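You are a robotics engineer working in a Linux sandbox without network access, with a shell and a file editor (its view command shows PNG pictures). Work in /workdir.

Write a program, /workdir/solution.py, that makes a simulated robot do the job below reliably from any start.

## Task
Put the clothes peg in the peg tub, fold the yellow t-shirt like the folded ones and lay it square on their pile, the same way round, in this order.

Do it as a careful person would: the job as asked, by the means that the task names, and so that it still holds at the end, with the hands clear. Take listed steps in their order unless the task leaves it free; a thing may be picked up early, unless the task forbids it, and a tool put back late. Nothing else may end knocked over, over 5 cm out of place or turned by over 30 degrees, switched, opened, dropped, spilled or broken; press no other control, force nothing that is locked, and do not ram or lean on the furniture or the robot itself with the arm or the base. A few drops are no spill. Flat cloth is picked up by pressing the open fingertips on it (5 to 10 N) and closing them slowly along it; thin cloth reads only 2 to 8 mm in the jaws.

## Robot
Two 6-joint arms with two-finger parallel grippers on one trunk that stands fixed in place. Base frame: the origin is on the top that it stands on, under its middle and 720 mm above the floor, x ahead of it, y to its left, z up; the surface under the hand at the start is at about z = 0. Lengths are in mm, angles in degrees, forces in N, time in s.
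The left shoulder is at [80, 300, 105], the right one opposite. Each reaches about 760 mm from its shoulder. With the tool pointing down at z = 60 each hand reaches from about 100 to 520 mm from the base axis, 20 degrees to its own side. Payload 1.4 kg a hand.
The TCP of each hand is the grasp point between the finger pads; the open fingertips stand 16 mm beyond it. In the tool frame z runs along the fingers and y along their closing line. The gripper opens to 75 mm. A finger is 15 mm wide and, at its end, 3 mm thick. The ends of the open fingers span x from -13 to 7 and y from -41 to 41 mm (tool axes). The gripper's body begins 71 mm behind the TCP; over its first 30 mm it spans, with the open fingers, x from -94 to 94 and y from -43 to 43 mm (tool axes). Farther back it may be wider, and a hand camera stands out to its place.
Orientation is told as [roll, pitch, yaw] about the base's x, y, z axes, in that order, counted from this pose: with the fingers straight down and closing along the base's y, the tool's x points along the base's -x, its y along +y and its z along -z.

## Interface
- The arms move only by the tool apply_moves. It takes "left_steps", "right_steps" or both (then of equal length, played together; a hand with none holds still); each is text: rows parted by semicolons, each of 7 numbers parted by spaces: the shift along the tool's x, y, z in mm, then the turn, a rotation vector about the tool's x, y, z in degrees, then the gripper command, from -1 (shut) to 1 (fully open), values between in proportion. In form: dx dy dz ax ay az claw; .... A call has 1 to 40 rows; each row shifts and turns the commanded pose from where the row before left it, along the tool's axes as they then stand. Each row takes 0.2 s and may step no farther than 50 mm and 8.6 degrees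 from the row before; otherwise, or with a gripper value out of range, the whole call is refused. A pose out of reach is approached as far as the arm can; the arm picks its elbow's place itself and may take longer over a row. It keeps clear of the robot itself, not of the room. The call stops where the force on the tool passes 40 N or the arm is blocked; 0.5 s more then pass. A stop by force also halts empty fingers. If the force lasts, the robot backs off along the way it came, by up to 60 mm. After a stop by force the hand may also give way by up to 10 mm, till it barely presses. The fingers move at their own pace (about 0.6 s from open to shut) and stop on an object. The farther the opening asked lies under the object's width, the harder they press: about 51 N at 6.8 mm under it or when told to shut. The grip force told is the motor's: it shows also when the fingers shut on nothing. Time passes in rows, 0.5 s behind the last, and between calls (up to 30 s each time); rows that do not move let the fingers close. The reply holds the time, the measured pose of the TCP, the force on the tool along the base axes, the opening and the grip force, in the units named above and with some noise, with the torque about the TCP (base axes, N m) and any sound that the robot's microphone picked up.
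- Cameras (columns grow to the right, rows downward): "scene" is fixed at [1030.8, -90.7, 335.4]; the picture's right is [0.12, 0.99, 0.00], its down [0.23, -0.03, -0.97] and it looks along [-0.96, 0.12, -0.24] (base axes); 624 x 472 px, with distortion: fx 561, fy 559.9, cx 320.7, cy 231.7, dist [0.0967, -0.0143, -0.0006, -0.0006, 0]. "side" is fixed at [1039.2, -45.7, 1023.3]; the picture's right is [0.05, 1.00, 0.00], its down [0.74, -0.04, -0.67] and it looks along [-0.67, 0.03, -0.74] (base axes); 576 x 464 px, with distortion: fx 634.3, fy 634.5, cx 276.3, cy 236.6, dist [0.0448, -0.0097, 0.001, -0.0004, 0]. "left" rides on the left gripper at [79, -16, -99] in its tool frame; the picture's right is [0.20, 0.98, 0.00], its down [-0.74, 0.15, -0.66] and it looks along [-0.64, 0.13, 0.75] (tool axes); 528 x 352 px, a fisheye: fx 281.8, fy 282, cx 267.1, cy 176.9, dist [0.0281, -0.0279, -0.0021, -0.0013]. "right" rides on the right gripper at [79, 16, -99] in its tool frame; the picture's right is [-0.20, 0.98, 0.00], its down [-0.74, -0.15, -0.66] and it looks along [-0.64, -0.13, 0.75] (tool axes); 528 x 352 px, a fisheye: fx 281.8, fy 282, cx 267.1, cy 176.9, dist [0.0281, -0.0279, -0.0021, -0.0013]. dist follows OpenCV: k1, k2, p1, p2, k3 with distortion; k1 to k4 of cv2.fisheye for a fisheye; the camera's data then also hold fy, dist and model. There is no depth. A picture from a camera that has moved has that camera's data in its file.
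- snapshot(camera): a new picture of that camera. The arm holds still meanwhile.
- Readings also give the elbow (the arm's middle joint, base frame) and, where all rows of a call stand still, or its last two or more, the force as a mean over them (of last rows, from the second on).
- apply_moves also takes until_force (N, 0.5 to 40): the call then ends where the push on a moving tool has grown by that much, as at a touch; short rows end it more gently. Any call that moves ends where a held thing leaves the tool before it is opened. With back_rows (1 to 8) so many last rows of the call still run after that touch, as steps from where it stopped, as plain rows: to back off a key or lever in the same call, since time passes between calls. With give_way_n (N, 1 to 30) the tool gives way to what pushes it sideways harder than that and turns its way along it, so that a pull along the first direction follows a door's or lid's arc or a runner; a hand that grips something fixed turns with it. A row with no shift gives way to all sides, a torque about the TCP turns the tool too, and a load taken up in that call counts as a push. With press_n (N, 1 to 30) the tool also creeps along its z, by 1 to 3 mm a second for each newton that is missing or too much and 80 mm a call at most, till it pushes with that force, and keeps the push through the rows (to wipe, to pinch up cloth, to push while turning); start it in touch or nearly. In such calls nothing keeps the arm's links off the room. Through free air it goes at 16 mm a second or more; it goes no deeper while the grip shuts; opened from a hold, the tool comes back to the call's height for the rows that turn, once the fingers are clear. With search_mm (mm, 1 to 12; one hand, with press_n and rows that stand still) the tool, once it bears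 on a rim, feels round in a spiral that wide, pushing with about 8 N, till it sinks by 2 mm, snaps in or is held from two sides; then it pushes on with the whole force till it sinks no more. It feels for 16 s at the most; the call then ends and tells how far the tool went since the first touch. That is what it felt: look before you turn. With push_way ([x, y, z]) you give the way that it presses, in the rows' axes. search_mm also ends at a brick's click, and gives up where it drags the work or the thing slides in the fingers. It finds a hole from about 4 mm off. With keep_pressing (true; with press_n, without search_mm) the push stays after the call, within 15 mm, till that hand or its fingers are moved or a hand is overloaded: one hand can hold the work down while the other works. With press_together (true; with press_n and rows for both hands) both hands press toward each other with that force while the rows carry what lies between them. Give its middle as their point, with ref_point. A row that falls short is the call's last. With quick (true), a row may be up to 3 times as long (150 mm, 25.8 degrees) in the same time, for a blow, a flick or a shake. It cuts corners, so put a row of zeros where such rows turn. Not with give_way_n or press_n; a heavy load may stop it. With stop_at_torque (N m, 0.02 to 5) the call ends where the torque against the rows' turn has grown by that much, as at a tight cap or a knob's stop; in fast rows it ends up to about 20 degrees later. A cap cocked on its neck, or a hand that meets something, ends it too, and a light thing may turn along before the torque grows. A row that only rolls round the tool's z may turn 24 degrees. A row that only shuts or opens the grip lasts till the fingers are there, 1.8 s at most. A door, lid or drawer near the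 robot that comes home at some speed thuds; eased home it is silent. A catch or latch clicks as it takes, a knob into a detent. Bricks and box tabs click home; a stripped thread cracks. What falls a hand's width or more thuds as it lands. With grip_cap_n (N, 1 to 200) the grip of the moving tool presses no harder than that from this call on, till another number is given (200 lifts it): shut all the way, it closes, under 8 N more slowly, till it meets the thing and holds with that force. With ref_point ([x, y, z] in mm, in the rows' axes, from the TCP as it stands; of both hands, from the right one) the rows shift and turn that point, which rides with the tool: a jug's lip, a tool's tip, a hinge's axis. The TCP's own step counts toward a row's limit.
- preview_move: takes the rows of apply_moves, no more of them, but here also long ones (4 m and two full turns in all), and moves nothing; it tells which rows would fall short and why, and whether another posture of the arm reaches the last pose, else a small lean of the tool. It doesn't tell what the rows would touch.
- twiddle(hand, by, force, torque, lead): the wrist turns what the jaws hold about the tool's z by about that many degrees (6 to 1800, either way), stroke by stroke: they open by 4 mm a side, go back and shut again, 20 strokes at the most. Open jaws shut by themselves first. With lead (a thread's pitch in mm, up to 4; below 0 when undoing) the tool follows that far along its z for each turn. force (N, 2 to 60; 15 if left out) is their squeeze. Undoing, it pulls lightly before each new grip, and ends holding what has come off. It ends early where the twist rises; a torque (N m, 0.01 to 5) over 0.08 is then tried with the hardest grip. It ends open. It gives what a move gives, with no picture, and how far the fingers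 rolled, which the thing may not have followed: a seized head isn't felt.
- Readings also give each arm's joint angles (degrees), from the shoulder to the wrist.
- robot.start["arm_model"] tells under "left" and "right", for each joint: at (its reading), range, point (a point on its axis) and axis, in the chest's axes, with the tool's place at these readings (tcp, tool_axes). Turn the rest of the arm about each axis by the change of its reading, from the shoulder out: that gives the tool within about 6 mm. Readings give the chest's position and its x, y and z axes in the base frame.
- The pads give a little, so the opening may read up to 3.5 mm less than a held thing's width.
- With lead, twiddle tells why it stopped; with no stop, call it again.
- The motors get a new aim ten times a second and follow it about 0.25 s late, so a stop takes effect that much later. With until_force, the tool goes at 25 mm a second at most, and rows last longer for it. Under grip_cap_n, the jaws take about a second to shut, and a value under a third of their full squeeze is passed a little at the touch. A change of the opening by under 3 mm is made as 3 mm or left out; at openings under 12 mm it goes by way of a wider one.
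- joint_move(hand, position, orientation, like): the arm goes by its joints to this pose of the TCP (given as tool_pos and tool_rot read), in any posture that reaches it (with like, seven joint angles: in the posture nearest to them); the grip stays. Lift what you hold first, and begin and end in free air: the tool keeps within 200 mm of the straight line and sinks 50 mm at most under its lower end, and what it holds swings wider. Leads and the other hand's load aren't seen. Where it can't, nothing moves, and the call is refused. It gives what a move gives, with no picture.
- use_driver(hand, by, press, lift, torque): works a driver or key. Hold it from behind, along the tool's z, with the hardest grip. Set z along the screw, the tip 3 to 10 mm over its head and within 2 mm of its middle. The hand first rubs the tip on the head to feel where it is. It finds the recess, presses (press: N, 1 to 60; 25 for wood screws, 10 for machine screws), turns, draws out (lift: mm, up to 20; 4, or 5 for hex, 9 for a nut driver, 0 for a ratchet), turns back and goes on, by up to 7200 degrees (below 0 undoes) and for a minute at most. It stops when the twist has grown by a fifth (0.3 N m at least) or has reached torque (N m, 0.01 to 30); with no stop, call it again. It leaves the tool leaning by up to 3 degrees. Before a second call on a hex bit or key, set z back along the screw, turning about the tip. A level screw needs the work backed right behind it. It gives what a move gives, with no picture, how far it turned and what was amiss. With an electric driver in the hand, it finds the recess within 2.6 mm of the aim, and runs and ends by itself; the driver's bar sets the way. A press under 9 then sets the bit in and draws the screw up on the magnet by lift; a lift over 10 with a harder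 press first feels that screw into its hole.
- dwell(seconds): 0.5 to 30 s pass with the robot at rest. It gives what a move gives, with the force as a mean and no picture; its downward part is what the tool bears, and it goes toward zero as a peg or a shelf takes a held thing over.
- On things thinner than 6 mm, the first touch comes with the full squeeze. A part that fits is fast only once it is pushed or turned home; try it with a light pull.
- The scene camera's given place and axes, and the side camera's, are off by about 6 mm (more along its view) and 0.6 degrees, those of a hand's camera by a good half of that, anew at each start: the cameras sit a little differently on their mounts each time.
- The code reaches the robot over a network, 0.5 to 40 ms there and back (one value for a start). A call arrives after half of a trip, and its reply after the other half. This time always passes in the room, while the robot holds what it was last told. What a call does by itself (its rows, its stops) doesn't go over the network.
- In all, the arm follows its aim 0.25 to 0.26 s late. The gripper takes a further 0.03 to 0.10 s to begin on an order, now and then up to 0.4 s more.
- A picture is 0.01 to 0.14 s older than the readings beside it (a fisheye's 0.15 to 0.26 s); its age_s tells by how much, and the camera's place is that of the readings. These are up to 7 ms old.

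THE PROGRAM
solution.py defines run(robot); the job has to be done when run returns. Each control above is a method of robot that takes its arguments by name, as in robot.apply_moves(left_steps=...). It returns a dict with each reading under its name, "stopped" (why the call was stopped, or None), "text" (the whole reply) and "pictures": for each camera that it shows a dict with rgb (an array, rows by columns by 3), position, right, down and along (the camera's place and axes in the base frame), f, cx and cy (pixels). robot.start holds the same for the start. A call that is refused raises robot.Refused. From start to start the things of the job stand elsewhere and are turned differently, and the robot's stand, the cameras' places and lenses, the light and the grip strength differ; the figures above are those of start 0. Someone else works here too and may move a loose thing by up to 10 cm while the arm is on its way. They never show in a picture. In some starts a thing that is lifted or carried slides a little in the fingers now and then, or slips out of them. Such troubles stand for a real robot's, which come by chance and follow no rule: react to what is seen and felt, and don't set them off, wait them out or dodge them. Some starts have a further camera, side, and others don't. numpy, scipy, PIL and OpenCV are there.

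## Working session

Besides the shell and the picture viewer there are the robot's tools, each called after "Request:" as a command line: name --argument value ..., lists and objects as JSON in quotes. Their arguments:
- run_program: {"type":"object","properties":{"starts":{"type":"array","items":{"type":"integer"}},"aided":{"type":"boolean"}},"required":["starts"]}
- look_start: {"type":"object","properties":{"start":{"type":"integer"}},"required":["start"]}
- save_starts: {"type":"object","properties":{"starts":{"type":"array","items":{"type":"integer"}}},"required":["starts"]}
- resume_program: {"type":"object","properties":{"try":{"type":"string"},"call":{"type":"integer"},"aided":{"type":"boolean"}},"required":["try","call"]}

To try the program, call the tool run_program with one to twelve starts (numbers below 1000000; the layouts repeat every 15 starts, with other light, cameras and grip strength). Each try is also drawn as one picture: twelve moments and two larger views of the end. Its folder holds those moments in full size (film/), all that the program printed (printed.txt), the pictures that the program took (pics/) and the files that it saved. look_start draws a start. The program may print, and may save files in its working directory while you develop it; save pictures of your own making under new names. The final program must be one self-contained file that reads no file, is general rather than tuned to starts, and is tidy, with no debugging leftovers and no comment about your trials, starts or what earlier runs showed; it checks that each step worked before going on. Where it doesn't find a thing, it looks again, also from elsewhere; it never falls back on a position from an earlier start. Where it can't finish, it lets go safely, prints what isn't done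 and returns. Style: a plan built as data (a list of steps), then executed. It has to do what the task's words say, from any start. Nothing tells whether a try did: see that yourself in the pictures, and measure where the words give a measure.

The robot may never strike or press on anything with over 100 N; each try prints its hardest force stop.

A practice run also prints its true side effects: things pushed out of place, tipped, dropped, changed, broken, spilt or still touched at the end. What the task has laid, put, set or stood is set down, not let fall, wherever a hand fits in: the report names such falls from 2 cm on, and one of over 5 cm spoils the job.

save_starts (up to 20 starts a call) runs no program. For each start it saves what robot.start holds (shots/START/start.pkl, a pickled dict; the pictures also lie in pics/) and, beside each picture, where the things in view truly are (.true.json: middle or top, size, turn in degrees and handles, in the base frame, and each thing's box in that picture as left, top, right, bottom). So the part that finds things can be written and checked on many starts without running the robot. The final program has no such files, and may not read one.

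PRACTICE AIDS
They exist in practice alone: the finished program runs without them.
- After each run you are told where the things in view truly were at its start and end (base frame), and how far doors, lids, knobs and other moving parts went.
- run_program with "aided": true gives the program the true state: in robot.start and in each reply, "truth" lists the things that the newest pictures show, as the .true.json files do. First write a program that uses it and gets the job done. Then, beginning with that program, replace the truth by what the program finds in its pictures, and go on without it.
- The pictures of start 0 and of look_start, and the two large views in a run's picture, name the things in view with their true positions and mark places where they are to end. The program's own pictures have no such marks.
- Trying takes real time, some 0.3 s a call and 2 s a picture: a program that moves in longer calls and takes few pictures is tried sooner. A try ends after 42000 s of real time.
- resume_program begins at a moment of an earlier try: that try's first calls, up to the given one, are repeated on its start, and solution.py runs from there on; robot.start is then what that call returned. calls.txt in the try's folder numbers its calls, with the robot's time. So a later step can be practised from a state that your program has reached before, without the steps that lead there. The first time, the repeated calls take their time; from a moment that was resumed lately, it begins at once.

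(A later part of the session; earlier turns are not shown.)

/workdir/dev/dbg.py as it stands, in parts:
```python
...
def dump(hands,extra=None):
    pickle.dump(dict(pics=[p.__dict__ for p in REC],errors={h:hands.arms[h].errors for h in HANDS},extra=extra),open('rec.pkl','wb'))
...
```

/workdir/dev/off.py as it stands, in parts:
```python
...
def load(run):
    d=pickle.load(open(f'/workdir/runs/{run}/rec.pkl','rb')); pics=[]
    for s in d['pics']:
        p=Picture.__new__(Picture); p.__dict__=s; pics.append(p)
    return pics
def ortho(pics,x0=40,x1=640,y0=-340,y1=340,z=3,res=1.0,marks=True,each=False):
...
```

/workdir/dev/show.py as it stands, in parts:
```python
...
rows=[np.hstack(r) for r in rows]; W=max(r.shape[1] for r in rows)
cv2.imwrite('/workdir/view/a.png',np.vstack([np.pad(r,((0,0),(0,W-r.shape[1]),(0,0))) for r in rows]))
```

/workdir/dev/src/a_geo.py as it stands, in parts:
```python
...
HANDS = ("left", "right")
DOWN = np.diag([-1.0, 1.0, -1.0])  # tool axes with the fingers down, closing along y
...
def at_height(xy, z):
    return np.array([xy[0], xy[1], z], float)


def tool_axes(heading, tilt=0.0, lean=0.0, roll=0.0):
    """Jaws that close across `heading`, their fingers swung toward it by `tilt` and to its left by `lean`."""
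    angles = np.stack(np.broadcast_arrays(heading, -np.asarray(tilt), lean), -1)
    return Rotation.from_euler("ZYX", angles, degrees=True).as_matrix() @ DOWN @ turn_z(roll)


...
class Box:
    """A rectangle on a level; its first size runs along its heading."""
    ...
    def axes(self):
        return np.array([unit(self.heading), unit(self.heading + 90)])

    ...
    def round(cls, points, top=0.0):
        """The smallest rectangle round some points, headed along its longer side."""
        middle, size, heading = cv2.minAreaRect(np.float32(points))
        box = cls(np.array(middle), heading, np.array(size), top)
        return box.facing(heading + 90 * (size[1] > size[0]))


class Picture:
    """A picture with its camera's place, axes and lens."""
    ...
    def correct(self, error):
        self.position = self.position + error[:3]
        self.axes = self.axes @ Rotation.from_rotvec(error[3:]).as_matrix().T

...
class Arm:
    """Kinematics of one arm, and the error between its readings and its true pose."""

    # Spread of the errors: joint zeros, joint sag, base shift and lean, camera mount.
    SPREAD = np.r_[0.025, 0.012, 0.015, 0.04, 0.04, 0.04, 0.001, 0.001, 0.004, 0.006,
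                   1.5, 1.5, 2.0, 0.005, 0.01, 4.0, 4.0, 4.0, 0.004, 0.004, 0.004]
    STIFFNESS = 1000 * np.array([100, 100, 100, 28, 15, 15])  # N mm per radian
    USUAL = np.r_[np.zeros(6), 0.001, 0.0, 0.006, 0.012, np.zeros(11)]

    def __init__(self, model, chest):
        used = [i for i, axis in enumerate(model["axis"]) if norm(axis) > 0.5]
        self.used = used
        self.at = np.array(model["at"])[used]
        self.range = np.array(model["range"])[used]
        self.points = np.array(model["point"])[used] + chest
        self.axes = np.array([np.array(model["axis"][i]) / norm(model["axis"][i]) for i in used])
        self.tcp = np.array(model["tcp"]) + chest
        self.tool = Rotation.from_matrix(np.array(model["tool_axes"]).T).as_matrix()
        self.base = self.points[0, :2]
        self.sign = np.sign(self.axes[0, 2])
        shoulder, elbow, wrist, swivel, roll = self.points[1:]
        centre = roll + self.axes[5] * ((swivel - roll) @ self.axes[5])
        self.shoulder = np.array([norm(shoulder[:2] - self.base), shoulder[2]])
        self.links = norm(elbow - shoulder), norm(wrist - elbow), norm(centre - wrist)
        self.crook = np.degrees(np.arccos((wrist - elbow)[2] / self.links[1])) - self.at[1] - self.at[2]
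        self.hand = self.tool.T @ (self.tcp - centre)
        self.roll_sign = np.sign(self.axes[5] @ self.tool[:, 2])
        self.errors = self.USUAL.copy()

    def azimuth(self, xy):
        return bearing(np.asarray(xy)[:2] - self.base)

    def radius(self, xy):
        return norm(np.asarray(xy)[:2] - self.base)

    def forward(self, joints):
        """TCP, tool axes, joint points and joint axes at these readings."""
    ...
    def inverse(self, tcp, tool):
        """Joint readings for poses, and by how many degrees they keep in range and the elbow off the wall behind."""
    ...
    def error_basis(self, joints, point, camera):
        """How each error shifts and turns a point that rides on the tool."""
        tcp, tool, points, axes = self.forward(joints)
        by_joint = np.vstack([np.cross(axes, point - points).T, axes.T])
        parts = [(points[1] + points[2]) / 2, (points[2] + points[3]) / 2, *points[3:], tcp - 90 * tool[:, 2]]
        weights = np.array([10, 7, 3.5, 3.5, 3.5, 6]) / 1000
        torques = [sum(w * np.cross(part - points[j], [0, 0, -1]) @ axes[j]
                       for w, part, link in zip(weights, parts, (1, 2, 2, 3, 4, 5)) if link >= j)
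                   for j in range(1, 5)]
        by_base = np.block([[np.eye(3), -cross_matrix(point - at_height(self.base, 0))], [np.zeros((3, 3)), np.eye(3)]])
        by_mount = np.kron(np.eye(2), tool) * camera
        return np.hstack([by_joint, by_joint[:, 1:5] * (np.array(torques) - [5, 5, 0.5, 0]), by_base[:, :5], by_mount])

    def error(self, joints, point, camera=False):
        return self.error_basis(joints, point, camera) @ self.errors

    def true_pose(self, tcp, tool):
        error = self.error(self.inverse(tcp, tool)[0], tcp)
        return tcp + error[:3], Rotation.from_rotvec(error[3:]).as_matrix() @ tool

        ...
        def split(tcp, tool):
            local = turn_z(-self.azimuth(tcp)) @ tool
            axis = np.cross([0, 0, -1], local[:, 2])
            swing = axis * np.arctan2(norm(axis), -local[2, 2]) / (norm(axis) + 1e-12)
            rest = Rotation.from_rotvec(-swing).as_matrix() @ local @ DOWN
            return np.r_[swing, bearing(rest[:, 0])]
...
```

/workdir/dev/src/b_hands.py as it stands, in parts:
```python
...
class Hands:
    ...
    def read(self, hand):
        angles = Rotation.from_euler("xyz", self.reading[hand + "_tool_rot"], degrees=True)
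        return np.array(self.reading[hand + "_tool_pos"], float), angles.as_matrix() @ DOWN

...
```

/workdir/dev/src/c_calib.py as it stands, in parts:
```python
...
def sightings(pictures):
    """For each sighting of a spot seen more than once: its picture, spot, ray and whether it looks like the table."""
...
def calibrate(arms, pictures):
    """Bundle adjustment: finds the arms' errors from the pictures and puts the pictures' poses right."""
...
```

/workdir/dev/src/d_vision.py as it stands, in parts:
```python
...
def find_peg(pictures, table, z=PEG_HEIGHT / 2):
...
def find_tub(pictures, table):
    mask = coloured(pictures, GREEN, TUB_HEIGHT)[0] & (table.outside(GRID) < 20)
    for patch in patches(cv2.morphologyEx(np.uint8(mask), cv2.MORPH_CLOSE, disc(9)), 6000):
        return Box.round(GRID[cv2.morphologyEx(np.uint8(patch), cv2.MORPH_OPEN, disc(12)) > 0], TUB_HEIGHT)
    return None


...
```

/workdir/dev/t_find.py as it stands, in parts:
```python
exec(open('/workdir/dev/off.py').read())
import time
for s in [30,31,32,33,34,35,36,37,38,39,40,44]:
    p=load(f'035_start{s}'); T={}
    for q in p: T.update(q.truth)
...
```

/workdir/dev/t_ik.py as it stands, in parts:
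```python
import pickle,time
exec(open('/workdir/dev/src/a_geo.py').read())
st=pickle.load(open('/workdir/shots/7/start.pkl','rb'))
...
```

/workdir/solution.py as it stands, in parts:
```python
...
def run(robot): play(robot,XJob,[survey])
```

```bash
cd /workdir; python3 - <<'E'
exec(open('/workdir/dev/off.py').read())
ims=[]
for s in [38,39,36,31]:
    p=load(f'035_start{s}'); T={}
    for q in p: T.update(q.truth)
    im=ortho([p[i] for i in (6,7,14,15)],-40,200,-430,430,z=1,res=.9,marks=False); c=lambda q:(int((q[1]+430)/.9),int((q[0]+40)/.9))
    for q in [(60,300),(60,-300),(0,0)]: cv2.drawMarker(im,c(q),(0,0,255),0,15)
    cv2.line(im,c((110,-430)),c((110,430)),(0,255,255),1); cv2.putText(im,str(s),(5,20),0,.7,(0,0,255),2)
    ims.append(im)
    d=pickle.load(open(f'/workdir/runs/035_start{s}/rec.pkl','rb'))
    for h in HANDS: print(s,h,np.round(d['errors'][h]/Arm.SPREAD,1).tolist())
cv2.imwrite('/workdir/view/a.png',np.vstack([np.hstack(ims[:2]),np.hstack(ims[2:])]))
E
```

```text
38 left [1.6, -0.2, -0.4, -0.2, 0.1, 0.0, 1.0, 0.6, 0.3, 1.7, -0.3, -0.7, -0.3, -0.6, -0.1, -0.3, 0.8, 1.1, -0.2, -0.7, -0.1]
38 right [-1.9, 0.6, 1.7, 1.5, -0.7, -1.2, 3.3, 1.7, 3.8, 0.9, 0.3, 0.7, 0.1, 0.6, -1.8, -0.5, 0.4, 0.3, 1.7, -1.6, -0.2]
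39 left [0.1, 0.6, 0.4, 1.0, -0.5, -1.5, 0.9, 0.3, 1.2, 1.2, 0.1, -0.2, -1.4, -0.1, -1.5, -0.2, -0.1, -0.5, 0.2, -1.2, 0.2]
39 right [0.6, 0.6, 0.1, 1.4, 1.5, 2.4, 0.7, 0.3, 1.4, 1.4, -0.1, 0.2, -0.7, 1.1, -0.7, -0.8, 0.8, 1.3, -0.8, 0.3, 0.1]
36 left [-1.2, -0.1, -0.0, 0.8, -0.1, -1.9, 0.5, 0.4, 0.9, 1.6, 0.3, -0.6, -0.9, -1.2, -0.8, 0.2, -0.6, -0.8, -0.7, -0.3, 0.3]
36 right [2.3, 0.8, -0.9, -1.2, 1.3, 0.5, 1.1, 0.3, 1.4, 3.1, -0.3, 0.6, 0.3, 1.5, -1.6, -0.0, -0.1, -0.8, -0.0, -0.3, 0.1]
31 left [-0.5, 0.2, 1.0, 1.5, 0.0, 0.3, 0.6, 0.6, 0.9, 1.0, 0.0, -0.4, -1.4, -0.1, -1.5, 0.1, -0.5, 0.0, 0.4, -0.5, 0.0]
31 right [0.4, 0.1, 0.1, 0.9, -0.0, -0.7, 1.4, 0.5, 0.8, 2.7, -0.0, 0.4, -0.3, -0.0, -1.5, -1.7, -0.2, 1.9, -1.4, 0.9, -0.1]
```

View /workdir/view/a.png

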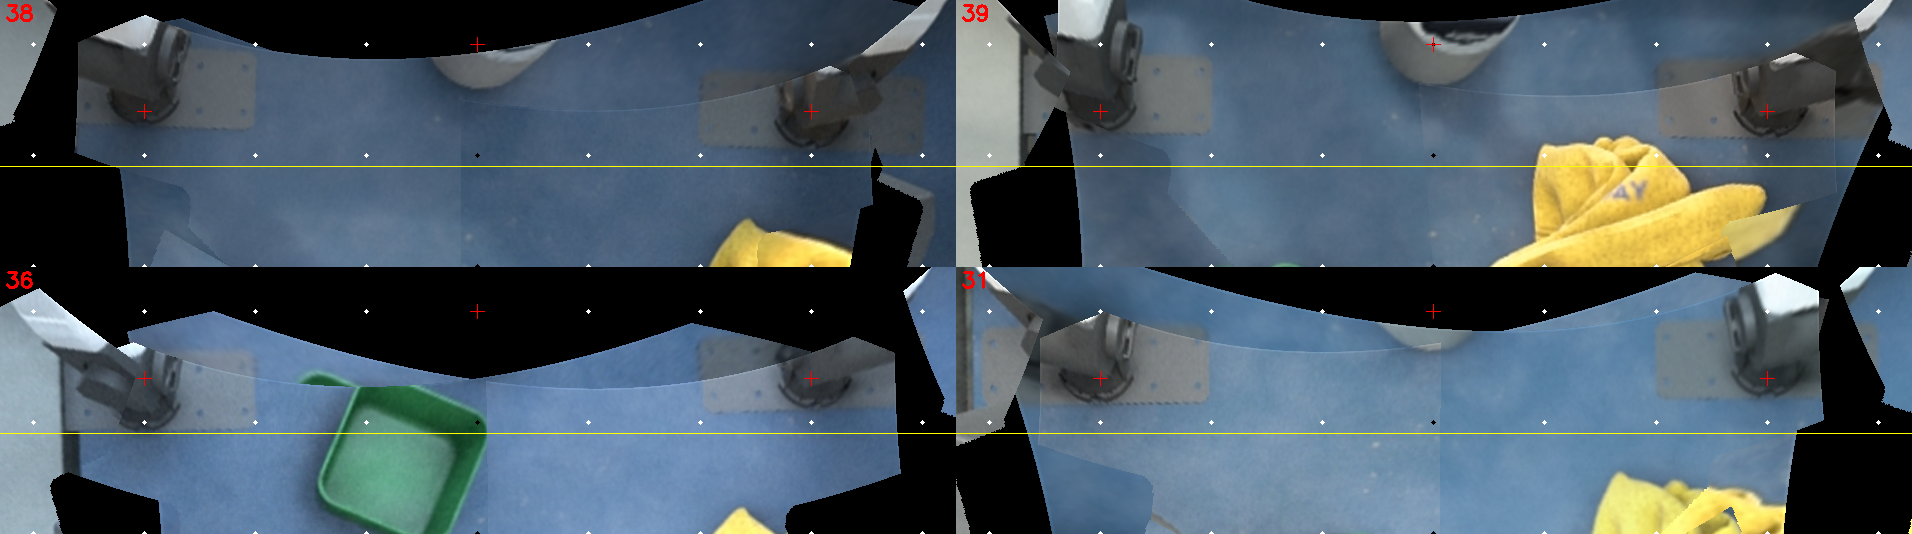

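```bash
cd /workdir; ls runs/035_start38/pics | head -20; cat runs/035_start38/pics/003_left.json 2>/dev/null | head -c 900; echo; cat runs/035_start38/log.txt | cut -c1-260; cat dev/old/fit2.py | head -40
```

```text
000_left.json
000_left.png
000_right.json
000_right.png
000_scene.json
000_scene.png
000_side.json
000_side.png
003_left.json
003_left.png
004_right.json
004_right.png
007_left.json
007_left.png
008_right.json
008_right.png
010_left.json
010_left.png
011_right.json
011_right.png
{"position": [502.0, 342.8, 583.0], "right": [-0.0491, -0.0113, 0.9987], "down": [-0.9974, 0.0521, -0.0485], "along": [-0.0515, -0.9986, -0.0139], "f": 281.8, "cx": 267.1, "cy": 176.9, "fy": 282.0, "dist": [0.0281, -0.0279, -0.0021, -0.0013], "model": "fisheye", "age_s": 0.179}
== survey
[1 1s 1+1.1] survey  |l [401,296,214]e[0,0,-3] h-0 t20 lv-0.2 F[-2,0,-4] op74.9/0 |r [407,-299,227]e[3,-3,-2] h0 t22 lv0.1 F[1,0,0] op74.9/0 T [[337,276,6],[303,234,2],[275,297,1],[254,119,7]] [232,232,2]
[2 2s 4+2.4] survey  |l [509,201,578] h124 t91 lv75.9 F[-2,-1,-1] op74.9/0 |r [506,-201,576] h-125 t91 lv-75.8 F[-3,1,-2] op74.9/0 T [[337,276,6],[303,234,2],[275,297,1],[254,119,7]] [232,232,2]
[5 5s 5+1.6] survey  |l [544,177,334] h-132 t42 lv38.5 F[-1,0,-1] op74.9/0 |r [550,-176,330] h131 t42 lv-38.3 F[-2,-2,-4] op74.9/0 T [[337,276,6],[303,234,2],[275,297,1],[254,119,7]] [232,232,2]
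[8 8s 7+1.6] survey  |l [410,261,186] h-105 t12 lv8.3 F[1,0,0] op74.9/0 |r [409,-261,195] h105 t12 lv-8.5 F[2,0,2] op74.9/0 T [[337,276,6],[303,234,2],[275,297,1],[254,119,7]] [232,232,2]
[11 10s 8+1.5] survey  |l [308,219,259] h-161 t57 lv1.3 F[3,4,-3] op74.9/0 |r [306,-223,259] h160 t57 lv-1.4 F[-2,4,3] op74.9/0 T [[337,276,6],[303,234,2],[275,297,1],[254,119,7]] [232,232,2]
[14 15s 11+3.2] survey  |l [264,149,464] h108 t76 lv-72.5 F[1,1,-2] op74.9/0 |r [263,-148,462] h-108 t76 lv73.0 F[0,0,-1] op74.9/0 T [[337,276,6],[303,234,2],[275,297,1],[254,119,7]] [232,232,2]
[17 17s 13+2.0] survey  |l [244,608,370] h173 t43 lv-35.1 F[2,0,-1] op74.9/0 |r [245,-605,357] h-173 t43 lv35.4 F[-2,1,-2] op74.9/0 T [[337,276,6],[303,234,2],[275,297,1],[254,119,7]] [232,232,2]
[20 20s 16+2.2] survey  |l [488,175,188] h98 t41 lv-0.6 F[0,-1,1] op74.9/0 |r [483,-177,187] h-99 t41 lv0.3 F[-4,1,-2] op74.9/0 T [[337,276,6],[303,234,2],[275,297,1],[254,119,7]] [232,232,2]
[23 23s 17+1.6] survey  |l [343,193,337] h97 t62 lv-35.5 F[-1,-1,0] op74.9/0 |r [343,-195,339] h-97 t62 lv34.9 F[1,1,-3] op74.9/0 T [[337,276,6],[303,234,2],[275,297,1],[254,119,7]] [232,232,2]
(np.float64(0.9047619047619048), np.int64(67), array([ 43.,  18., 161.,  49., 132.,  33., 184.,  99., 110., 127.,  25.,
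         7.,  65.,  31., 190., 132.]))
exec(open('/workdir/dev/fit1.py').read().split('def fit(')[0])
def sk(c): return np.array([[0,-c[2],c[1]],[c[2],0,-c[0]],[-c[1],c[0],0]])
def blk(d,parts,K):
    Z=np.zeros((3,3)); B=[d['J'],np.block([[d['Rt'],Z],[Z,d['Rt']]])]; sg=[[.025,.012,.02,.04,.04,.04],[3]*3+[.004]*3]
    c=d['c']-[60,300*(1 if d['h']=='left' else -1),0]
    Bb=np.block([[np.eye(3),-sk(c)],[Z,np.eye(3)]])
    if 'sag' in parts: B.append(d['J']*(d['tau']-[0,5,5,.5,0,0])); sg.append([.002]*3+[.01]*3)
    if 'bt' in parts: B.append(Bb[:,:3]); sg.append([3]*3)
    if 'br' in parts: B.append(Bb[:,3:5]); sg.append([.006]*2)
    if 'len' in parts:
        P=K.fk(d['q'],True)[3]; B.append(np.array([np.r_[(P[i+1]-P[i])/np.linalg.norm(P[i+1]-P[i]),0,0,0] for i in(1,2)]).T); sg.append([1.5]*2)
    return np.hstack(B),np.concatenate(sg)
KK={h:Kin(AM[h]) for h in AM}
def fit(s,parts,show=False):
    D=rows(s); A=[];Y=[]
    for d in D:
        B,sg=blk(d,parts,KK[d['h']]); Z=B*0; c=d['c']; Gg=np.array([[1,0,0,0,0,0],[0,1,0,0,0,0],[-c[1],c[0],0,0,0,1],[*c,0,0,0]]).T
        A.append(np.hstack([B,Z,Gg] if d['h']=='left' else [Z,B,Gg])); Y.append(d['y'])
    A=np.array(A);Y=np.array(Y); w=np.r_[[1/.5]*3,[1/.002]*3]; sg=np.r_[sg,sg,20,20,.05,.03]
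    Aw=(A*w[:,None]).reshape(-1,A.shape[2]); H=Aw.T@Aw+np.diag(1/sg**2); x=np.linalg.solve(H,Aw.T@(Y*w).ravel()); r=Y-A@x
    loo=[]
    for i in range(len(D)):
        a=A[i]*w[:,None]; xi=np.linalg.solve(H-a.T@a,Aw.T@(Y*w).ravel()-a.T@(Y[i]*w)); loo.append(Y[i]-A[i]@xi)
    loo=np.array(loo); n=(len(x)-4)//2
    print(s,parts,'LOO',loo[:,:3].std(0),np.degrees(loo[:,3:].std(0)),'gauge',x[-4:]*[1,1,57,100])
    if show:
        u=np.where(sg<.1,57.3,1)*x
        for o in(0,n): print('   off',u[o:o+6],'mount',u[o+6:o+12],'rest',u[o+12:o+n])
for s in out:
    for parts in (['bt'],['br'],['br','sag'],['bt','br'],['br','len']): fit(s,parts)
    fit(s,['bt','br','sag'],True)
```

```bash
cd /workdir; cat > dev/t_cal.py <<'E'
exec(open('/workdir/dev/off.py').read())
import json,copy
def raw(run):
    P=load(run); fs=[f for f in sorted(glob.glob(f'/workdir/runs/{run}/pics/*t.json')) if '/000_' not in f]
    s=int(run.split('start')[1])%15; st=pickle.load(open(f'/workdir/shots/{s}/start.pkl','rb'))
    S=pickle.load(open(sorted(glob.glob(f'/workdir/runs/{run}/state_*'))[0],'rb'))['start']
    arms={h:Arm(S['arm_model'][h],np.array(S['chest position'])) for h in HANDS}
    for p,f in zip(P,fs):
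        j=json.load(open(f)); p.position=np.array(j['position']); p.axes=np.array([j['right'],j['down'],j['along']]); p.raw=(p.position.copy(),p.axes.copy())
        p.correct(arms[p.hand].error(p.joints,p.position,True))
    return arms,P
if __name__=='__main__':
    out={}
    for s in [30,31,32,33,34,35,36,37,38,39,40,44]:
        arms,P=raw(f'035_start{s}'); sg=sightings(P); T={}
        for q in P: T.update(q.truth)
        out[s]=(arms,[p.__dict__ for p in P],sg,T)
        d=[arms[p.hand].forward(p.joints) for p in P]
        print(s,len(sg[0]),np.bincount(sg[0]), 'mount spread',[np.std([(p.raw[0]-f[0])@f[1] for p,f in zip(P,d) if p.hand==h],0).round(1) for h in HANDS])
    pickle.dump({s:({h:a.__dict__ for h,a in v[0].items()},*v[1:]) for s,v in out.items()},open('/workdir/dev/cal.pkl','wb'))
E
python3 dev/t_cal.py
```

```text
30 1800 [ 54  26 148 113 126 130 206 129 137 155  24  13  57 106 163 213] mount spread [array([0.5, 0.5, 0.3]), array([0.6, 0.4, 0.6])]
31 1842 [ 50  15 227  43 176  61 261 104 168 163  15  13 100  86 194 166] mount spread [array([0.3, 0.7, 0.2]), array([0.5, 0.6, 0.5])]
32 1188 [ 37  30 111  68  78  58 167  70  96 108  40   0  15  46 136 128] mount spread [array([0.2, 0.4, 0.3]), array([0.6, 0.3, 0.3])]
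33 1504 [ 29  36 190  88 122  72 176 118 129 166  14   0   0  14 169 181] mount spread [array([0.2, 0.7, 0.3]), array([1. , 0.5, 0.6])]
34 1508 [ 26  34 117 107  99  96 127 111 125 147   0  13  68  96 160 182] mount spread [array([0.2, 0.7, 0.4]), array([0.8, 0.6, 0.4])]
35 1345 [ 37  17 122  69 104  69 169  89 114 141  14   0  45  48 167 140] mount spread [array([0.2, 0.8, 0.4]), array([0.4, 0.8, 0.3])]
36 1468 [ 57  16 169  65  91  58 192  81 142 135  32  12  48  25 191 154] mount spread [array([0.4, 1. , 0.5]), array([0.5, 1. , 0.5])]
37 1165 [ 68   0 152  61  84  45 141  70  81 120  12   0  27  34 150 120] mount spread [array([0.4, 0.7, 0.4]), array([1. , 0.4, 1.1])]
38 1554 [ 48  24 173  56 139  37 198 119 125 142  25  13  79  35 200 141] mount spread [array([0.5, 0.7, 0.4]), array([0.7, 0.6, 0.5])]
39 1689 [ 34  25 152 141 112 107 134 163 138 157   0  12  69  44 194 207] mount spread [array([0.2, 0.6, 0.4]), array([0.5, 0.7, 0.5])]
40 1392 [ 58  15 167  56 115  72 121 111 123 106   0  13  60  21 173 181] mount spread [array([0.6, 0.6, 0.4]), array([0.7, 0.7, 0.4])]
44 2120 [ 92  27 228 124 156  94 255 134 194 167   0  12 111  93 269 164] mount spread [array([0.3, 0.5, 0.1]), array([0.9, 0.4, 0.5])]
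```

```bash
cd /workdir; cat > dev/t_cal2.py <<'E'
exec(open('/workdir/dev/off.py').read())
import copy
D=pickle.load(open('/workdir/dev/cal.pkl','rb'))
def get(s):
    a,P,sg,T=copy.deepcopy(D[s]); arms={}
    for h in a: arms[h]=Arm.__new__(Arm); arms[h].__dict__=a[h]
    Q=[]
    for d in P: p=Picture.__new__(Picture); p.__dict__=d; Q.append(p)
    return arms,Q,sg,T
S0=Arm.SPREAD.copy()
def trial(name,spread,starts=(30,31,34,36,38,39,44)):
    global sightings
    Arm.SPREAD=spread; print('==',name)
    for s in starts:
        arms,P,sg,T=get(s); sightings=lambda p:sg
        r=calibrate(arms,P); tb=Box(np.array([220,100.]),0,np.array([700,1300.]))
        pg=find_peg(P[12:],tb); tu=find_tub(P[12:],tb)
        e=lambda b,n:np.round(b.middle-T[n]['centre'][:2]).astype(int) if b else None
        def tip(h,xy):
            a=arms[h]; R=tool_axes(0); p=at_height(xy,30); return np.round(a.true_pose(p,R)[0]-p).astype(int).tolist()
        print(s,f'{r[0]:.3f}',e(pg,'clothes peg'),e(tu,'peg tub'),'base',[np.round(arms[h].errors[10:13]).tolist() for h in HANDS],'J1',[round(np.degrees(arms[h].errors[0]),1) for h in HANDS],'tip',tip('left',(400,296)),tip('left',(300,100)),tip('right',(400,-296)),tip('right',(300,-100)))
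if __name__=='__main__':
    trial('now',S0)
    s=S0.copy(); s[0]=.008; s[10:13]=10,3,6; s[13:15]=.008,.015
    trial('loose base',s)
E
python3 dev/t_cal2.py
```

```text
== now
30 0.898 [2 7] [ 5 10] base [[0.0, 0.0, -1.0], [-0.0, -0.0, 0.0]] J1 [np.float64(-0.5), np.float64(0.7)] tip [-1, 3, 0] [1, 3, -1] [8, 7, -1] [3, 10, 0]
31 0.889 [-12   1] [-13   0] base [[0.0, -1.0, -1.0], [-0.0, 1.0, 1.0]] J1 [np.float64(-0.7), np.float64(0.5)] tip [-18, 3, -2] [-13, 12, -2] [-9, 3, 1] [-9, -3, 1]
34 0.897 [-9 -1] [-15  -1] base [[-0.0, 1.0, 0.0], [0.0, -1.0, -1.0]] J1 [np.float64(-0.0), np.float64(-1.5)] tip [-7, -5, -2] [-9, 0, -1] [-12, -2, 0] [-8, -8, 0]
36 0.909 [8 9] [7 2] base [[0.0, -1.0, -2.0], [-0.0, 1.0, 1.0]] J1 [np.float64(-1.7), np.float64(3.3)] tip [-6, 12, 2] [0, 13, 3] [14, 13, 2] [5, 17, 2]
38 0.905 [-20 -18] [-14 -12] base [[-1.0, -1.0, -1.0], [1.0, 1.0, 0.0]] J1 [np.float64(2.3), np.float64(-2.8)] tip [3, -14, 0] [-5, -13, 1] [-21, -13, -2] [-10, -21, -2]
39 0.903 [-14  -2] [-14  -1] base [[0.0, -0.0, -3.0], [-0.0, 0.0, -1.0]] J1 [np.float64(0.2), np.float64(0.9)] tip [-11, -2, 0] [-12, 5, -1] [-14, 0, 0] [-9, -8, -1]
44 0.909 [-13 -15] None base [[-0.0, -1.0, -1.0], [0.0, 1.0, -1.0]] J1 [np.float64(2.2), np.float64(-2.5)] tip [7, -13, 1] [-1, -14, 1] [-16, -14, 0] [-5, -20, -1]
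== loose base
30 0.899 [2 3] [3 8] base [[3.0, 1.0, -4.0], [-3.0, -1.0, -2.0]] J1 [np.float64(0.1), np.float64(0.1)] tip [2, 0, 0] [2, 1, -2] [4, 4, -2] [2, 7, 0]
31 0.892 [-13  -1] [-14  -1] base [[3.0, -2.0, -8.0], [-3.0, 2.0, -4.0]] J1 [np.float64(-0.1), np.float64(-0.1)] tip [-16, -1, -1] [-12, 9, -3] [-12, 0, 3] [-10, -5, 1]
34 0.898 [-9  1] [-13   4] base [[-4.0, 2.0, -0.0], [4.0, -2.0, -1.0]] J1 [np.float64(-0.6), np.float64(-0.7)] tip [-10, 0, -2] [-11, 4, -2] [-8, 2, 0] [-7, -5, 0]
36 0.908 [ 3 -4] [4 0] base [[13.0, -2.0, -6.0], [-13.0, 2.0, -2.0]] J1 [np.float64(0.6), np.float64(0.9)] tip [5, -3, 0] [5, 3, 0] [2, 0, 2] [1, 8, 0]
38 0.906 [-9 -1] [-8 -2] base [[-13.0, -2.0, -5.0], [13.0, 2.0, -3.0]] J1 [np.float64(-0.1), np.float64(-0.4)] tip [-10, -1, -1] [-10, -3, -1] [-9, 2, -2] [-6, -11, -3]
39 0.903 [-14  -4] [-14  -2] base [[2.0, -1.0, -8.0], [-2.0, 1.0, -5.0]] J1 [np.float64(0.5), np.float64(0.5)] tip [-10, -5, -2] [-11, 3, -3] [-16, -1, 0] [-10, -9, -2]
44 0.908 [-3 -1] None base [[-12.0, -1.0, -4.0], [12.0, 1.0, -3.0]] J1 [np.float64(-0.0), np.float64(-0.3)] tip [-4, 0, -1] [-5, -5, 0] [-5, 0, 0] [-2, -10, -2]
```

```bash
cd /workdir; python3 - <<'E'
p='/workdir/dev/src/a_geo.py'; s=open(p).read()
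s=s.replace('''    SPREAD = np.r_[0.025, 0.012, 0.015, 0.04, 0.04, 0.04, 0.001, 0.001, 0.004, 0.006,
                   1.5, 1.5, 2.0, 0.005, 0.01, 4.0, 4.0, 4.0, 0.004, 0.004, 0.004]''','''    SPREAD = np.r_[0.01, 0.012, 0.015, 0.04, 0.04, 0.04, 0.0015, 0.001, 0.005, 0.008,
                   4.0, 2.5, 4.0, 0.007, 0.015, 4.0, 4.0, 4.0, 0.004, 0.004, 0.004]''')
s=s.replace('''        self.errors = self.USUAL.copy()
''','''        self.errors = self.USUAL.copy()
        # The maker's setting cancels the errors' shift, though not their turn, in the middle of the working space.
        self.cancelled = np.zeros((6, len(self.SPREAD)))
        middle = at_height(self.base + [300, 0], 60)
        usual = self.error_basis(self.inverse(middle, DOWN)[0], middle, False)
        self.cancelled[[0, 2]] = usual[[0, 2]]
        self.cancelled[:, 10:13] = 0
''')
s=s.replace('''        return np.hstack([by_joint, by_joint[:, 1:5] * (np.array(torques) - [5, 5, 0.5, 0]), by_base[:, :5], by_mount])''','''        by_sag = by_joint[:, 1:5] * (np.array(torques) - [5, 5, 0.5, 0])
        return np.hstack([by_joint, by_sag, by_base[:, :5], by_mount]) - self.cancelled''')
open(p,'w').write(s)
E
cat > dev/t_cal3.py <<'E'
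exec(open('/workdir/dev/t_cal.py').read().split("if __name__")[0])
D=pickle.load(open('/workdir/dev/cal.pkl','rb'))
for s in D:
    arms,P=raw(f'035_start{s}'); T=D[s][3]
    view,spot,rays,blue=D[s][2]
    old=np.array([d['axes'] for d in D[s][1]]); new=np.array([p.axes for p in P])
    rays=np.einsum('nj,nij,nik->nk',rays,old[view],new[view]); sightings=lambda p:(view,spot,rays,blue)
    r=calibrate(arms,P); tb=Box(np.array([220,100.]),0,np.array([700,1300.])); pg=find_peg(P[12:],tb); tu=find_tub(P,tb)
    e=lambda b,n:np.round(b.middle-T[n]['centre'][:2]).astype(int) if b else None
    def tip(h,xy):
        a=arms[h]; R=tool_axes(0); p=at_height(xy,30); return np.round(a.true_pose(p,R)[0]-p).astype(int).tolist()
    print(s,f'{r[0]:.3f}',e(pg,'clothes peg'),e(tu,'peg tub'),'base',[np.round(arms[h].errors[10:13]).astype(int).tolist() for h in HANDS],'tip',tip('left',(400,296)),tip('left',(300,100)),tip('right',(400,-296)),tip('right',(300,-100)),'chi',[round(float(np.mean(((arms[h].errors-Arm.USUAL)/Arm.SPREAD)**2)),1) for h in HANDS])
    D[s]=[arms[h].errors for h in HANDS]
E_=np.array([e for v in D.values() for e in v]); print('mean',np.round(E_.mean(0)/Arm.SPREAD,1).tolist()); print('std',np.round(E_.std(0)/Arm.SPREAD,1).tolist())
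E
python3 dev/t_cal3.py
```

```text
30 0.899 [-2  2] [-1  2] base [[-1, 0, -1], [1, 0, -1]] tip [-1, -1, -1] [-1, 0, -2] [1, 3, -1] [-1, 7, 0] chi [0.5, 0.4]
31 0.891 [ 0 -3] [0 0] base [[-1, -2, -3], [1, 2, 1]] tip [-1, -2, -2] [3, 8, -4] [1, 0, 1] [4, -5, 0] chi [0.4, 0.6]
32 0.896 [-1  4] [5 3] base [[1, 0, -2], [-1, 0, 0]] tip [2, 2, -2] [3, 1, -5] [-1, 5, 1] [-1, -2, -1] chi [0.5, 0.5]
33 0.897 [-1  1] [0 3] base [[0, -1, -3], [0, 1, -2]] tip [1, 0, -3] [1, -4, -4] [0, 3, -2] [1, 0, -3] chi [0.9, 0.4]
34 0.899 [0 1] [2 3] base [[-1, 2, -1], [1, -2, 0]] tip [-1, 0, -1] [-1, 3, -1] [1, 1, 0] [2, -5, 0] chi [0.4, 0.6]
35 0.892 [0 1] [1 3] base [[1, 1, -4], [-1, -1, -1]] tip [1, -2, -4] [-3, -8, -3] [0, 5, -1] [-2, 6, -2] chi [0.3, 1.1]
36 0.908 [-1 -4] [2 0] base [[2, -2, -1], [-2, 2, 1]] tip [2, -2, 0] [1, 3, -1] [-1, 0, 1] [-2, 9, -1] chi [0.6, 0.7]
37 0.889 None [-4  2] base [[0, -2, 1], [0, 2, 1]] tip [0, -2, 1] [-1, -1, 1] [0, 2, 1] [2, -3, -1] chi [0.4, 0.5]
38 0.905 [ 1 -1] [ 3 -1] base [[-1, -2, -1], [1, 2, -2]] tip [-1, -1, -1] [0, -3, -1] [1, 2, -2] [3, -11, -3] chi [0.3, 1.4]
39 0.903 [-1 -2] [-1 -1] base [[2, -1, -2], [-2, 1, -1]] tip [2, -4, -1] [2, 4, -3] [-2, 0, -1] [4, -7, -3] chi [0.5, 0.9]
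40 0.894 [-2 -2] [-1 -1] base [[1, 1, -1], [-1, -1, -1]] tip [0, -3, -2] [-1, 4, 0] [-1, -1, -2] [0, 4, 0] chi [0.4, 0.6]
44 0.908 [ 2 -1] [3 1] base [[0, -1, 0], [0, 1, 0]] tip [0, 0, 0] [0, -5, 0] [0, 0, 0] [3, -10, -2] chi [0.5, 0.4]
mean [0.4, 0.5, -0.1, 0.4, 0.1, 0.2, 0.7, 0.4, 0.6, 1.2, -0.0, 0.0, -0.2, -0.0, -0.9, -0.3, -0.0, 0.2, -0.3, -0.5, 0.1]
std [0.7, 0.5, 0.7, 0.9, 0.6, 1.1, 0.5, 0.4, 0.9, 0.5, 0.3, 0.6, 0.3, 0.6, 0.7, 0.8, 0.5, 0.8, 0.9, 0.8, 0.1]
```

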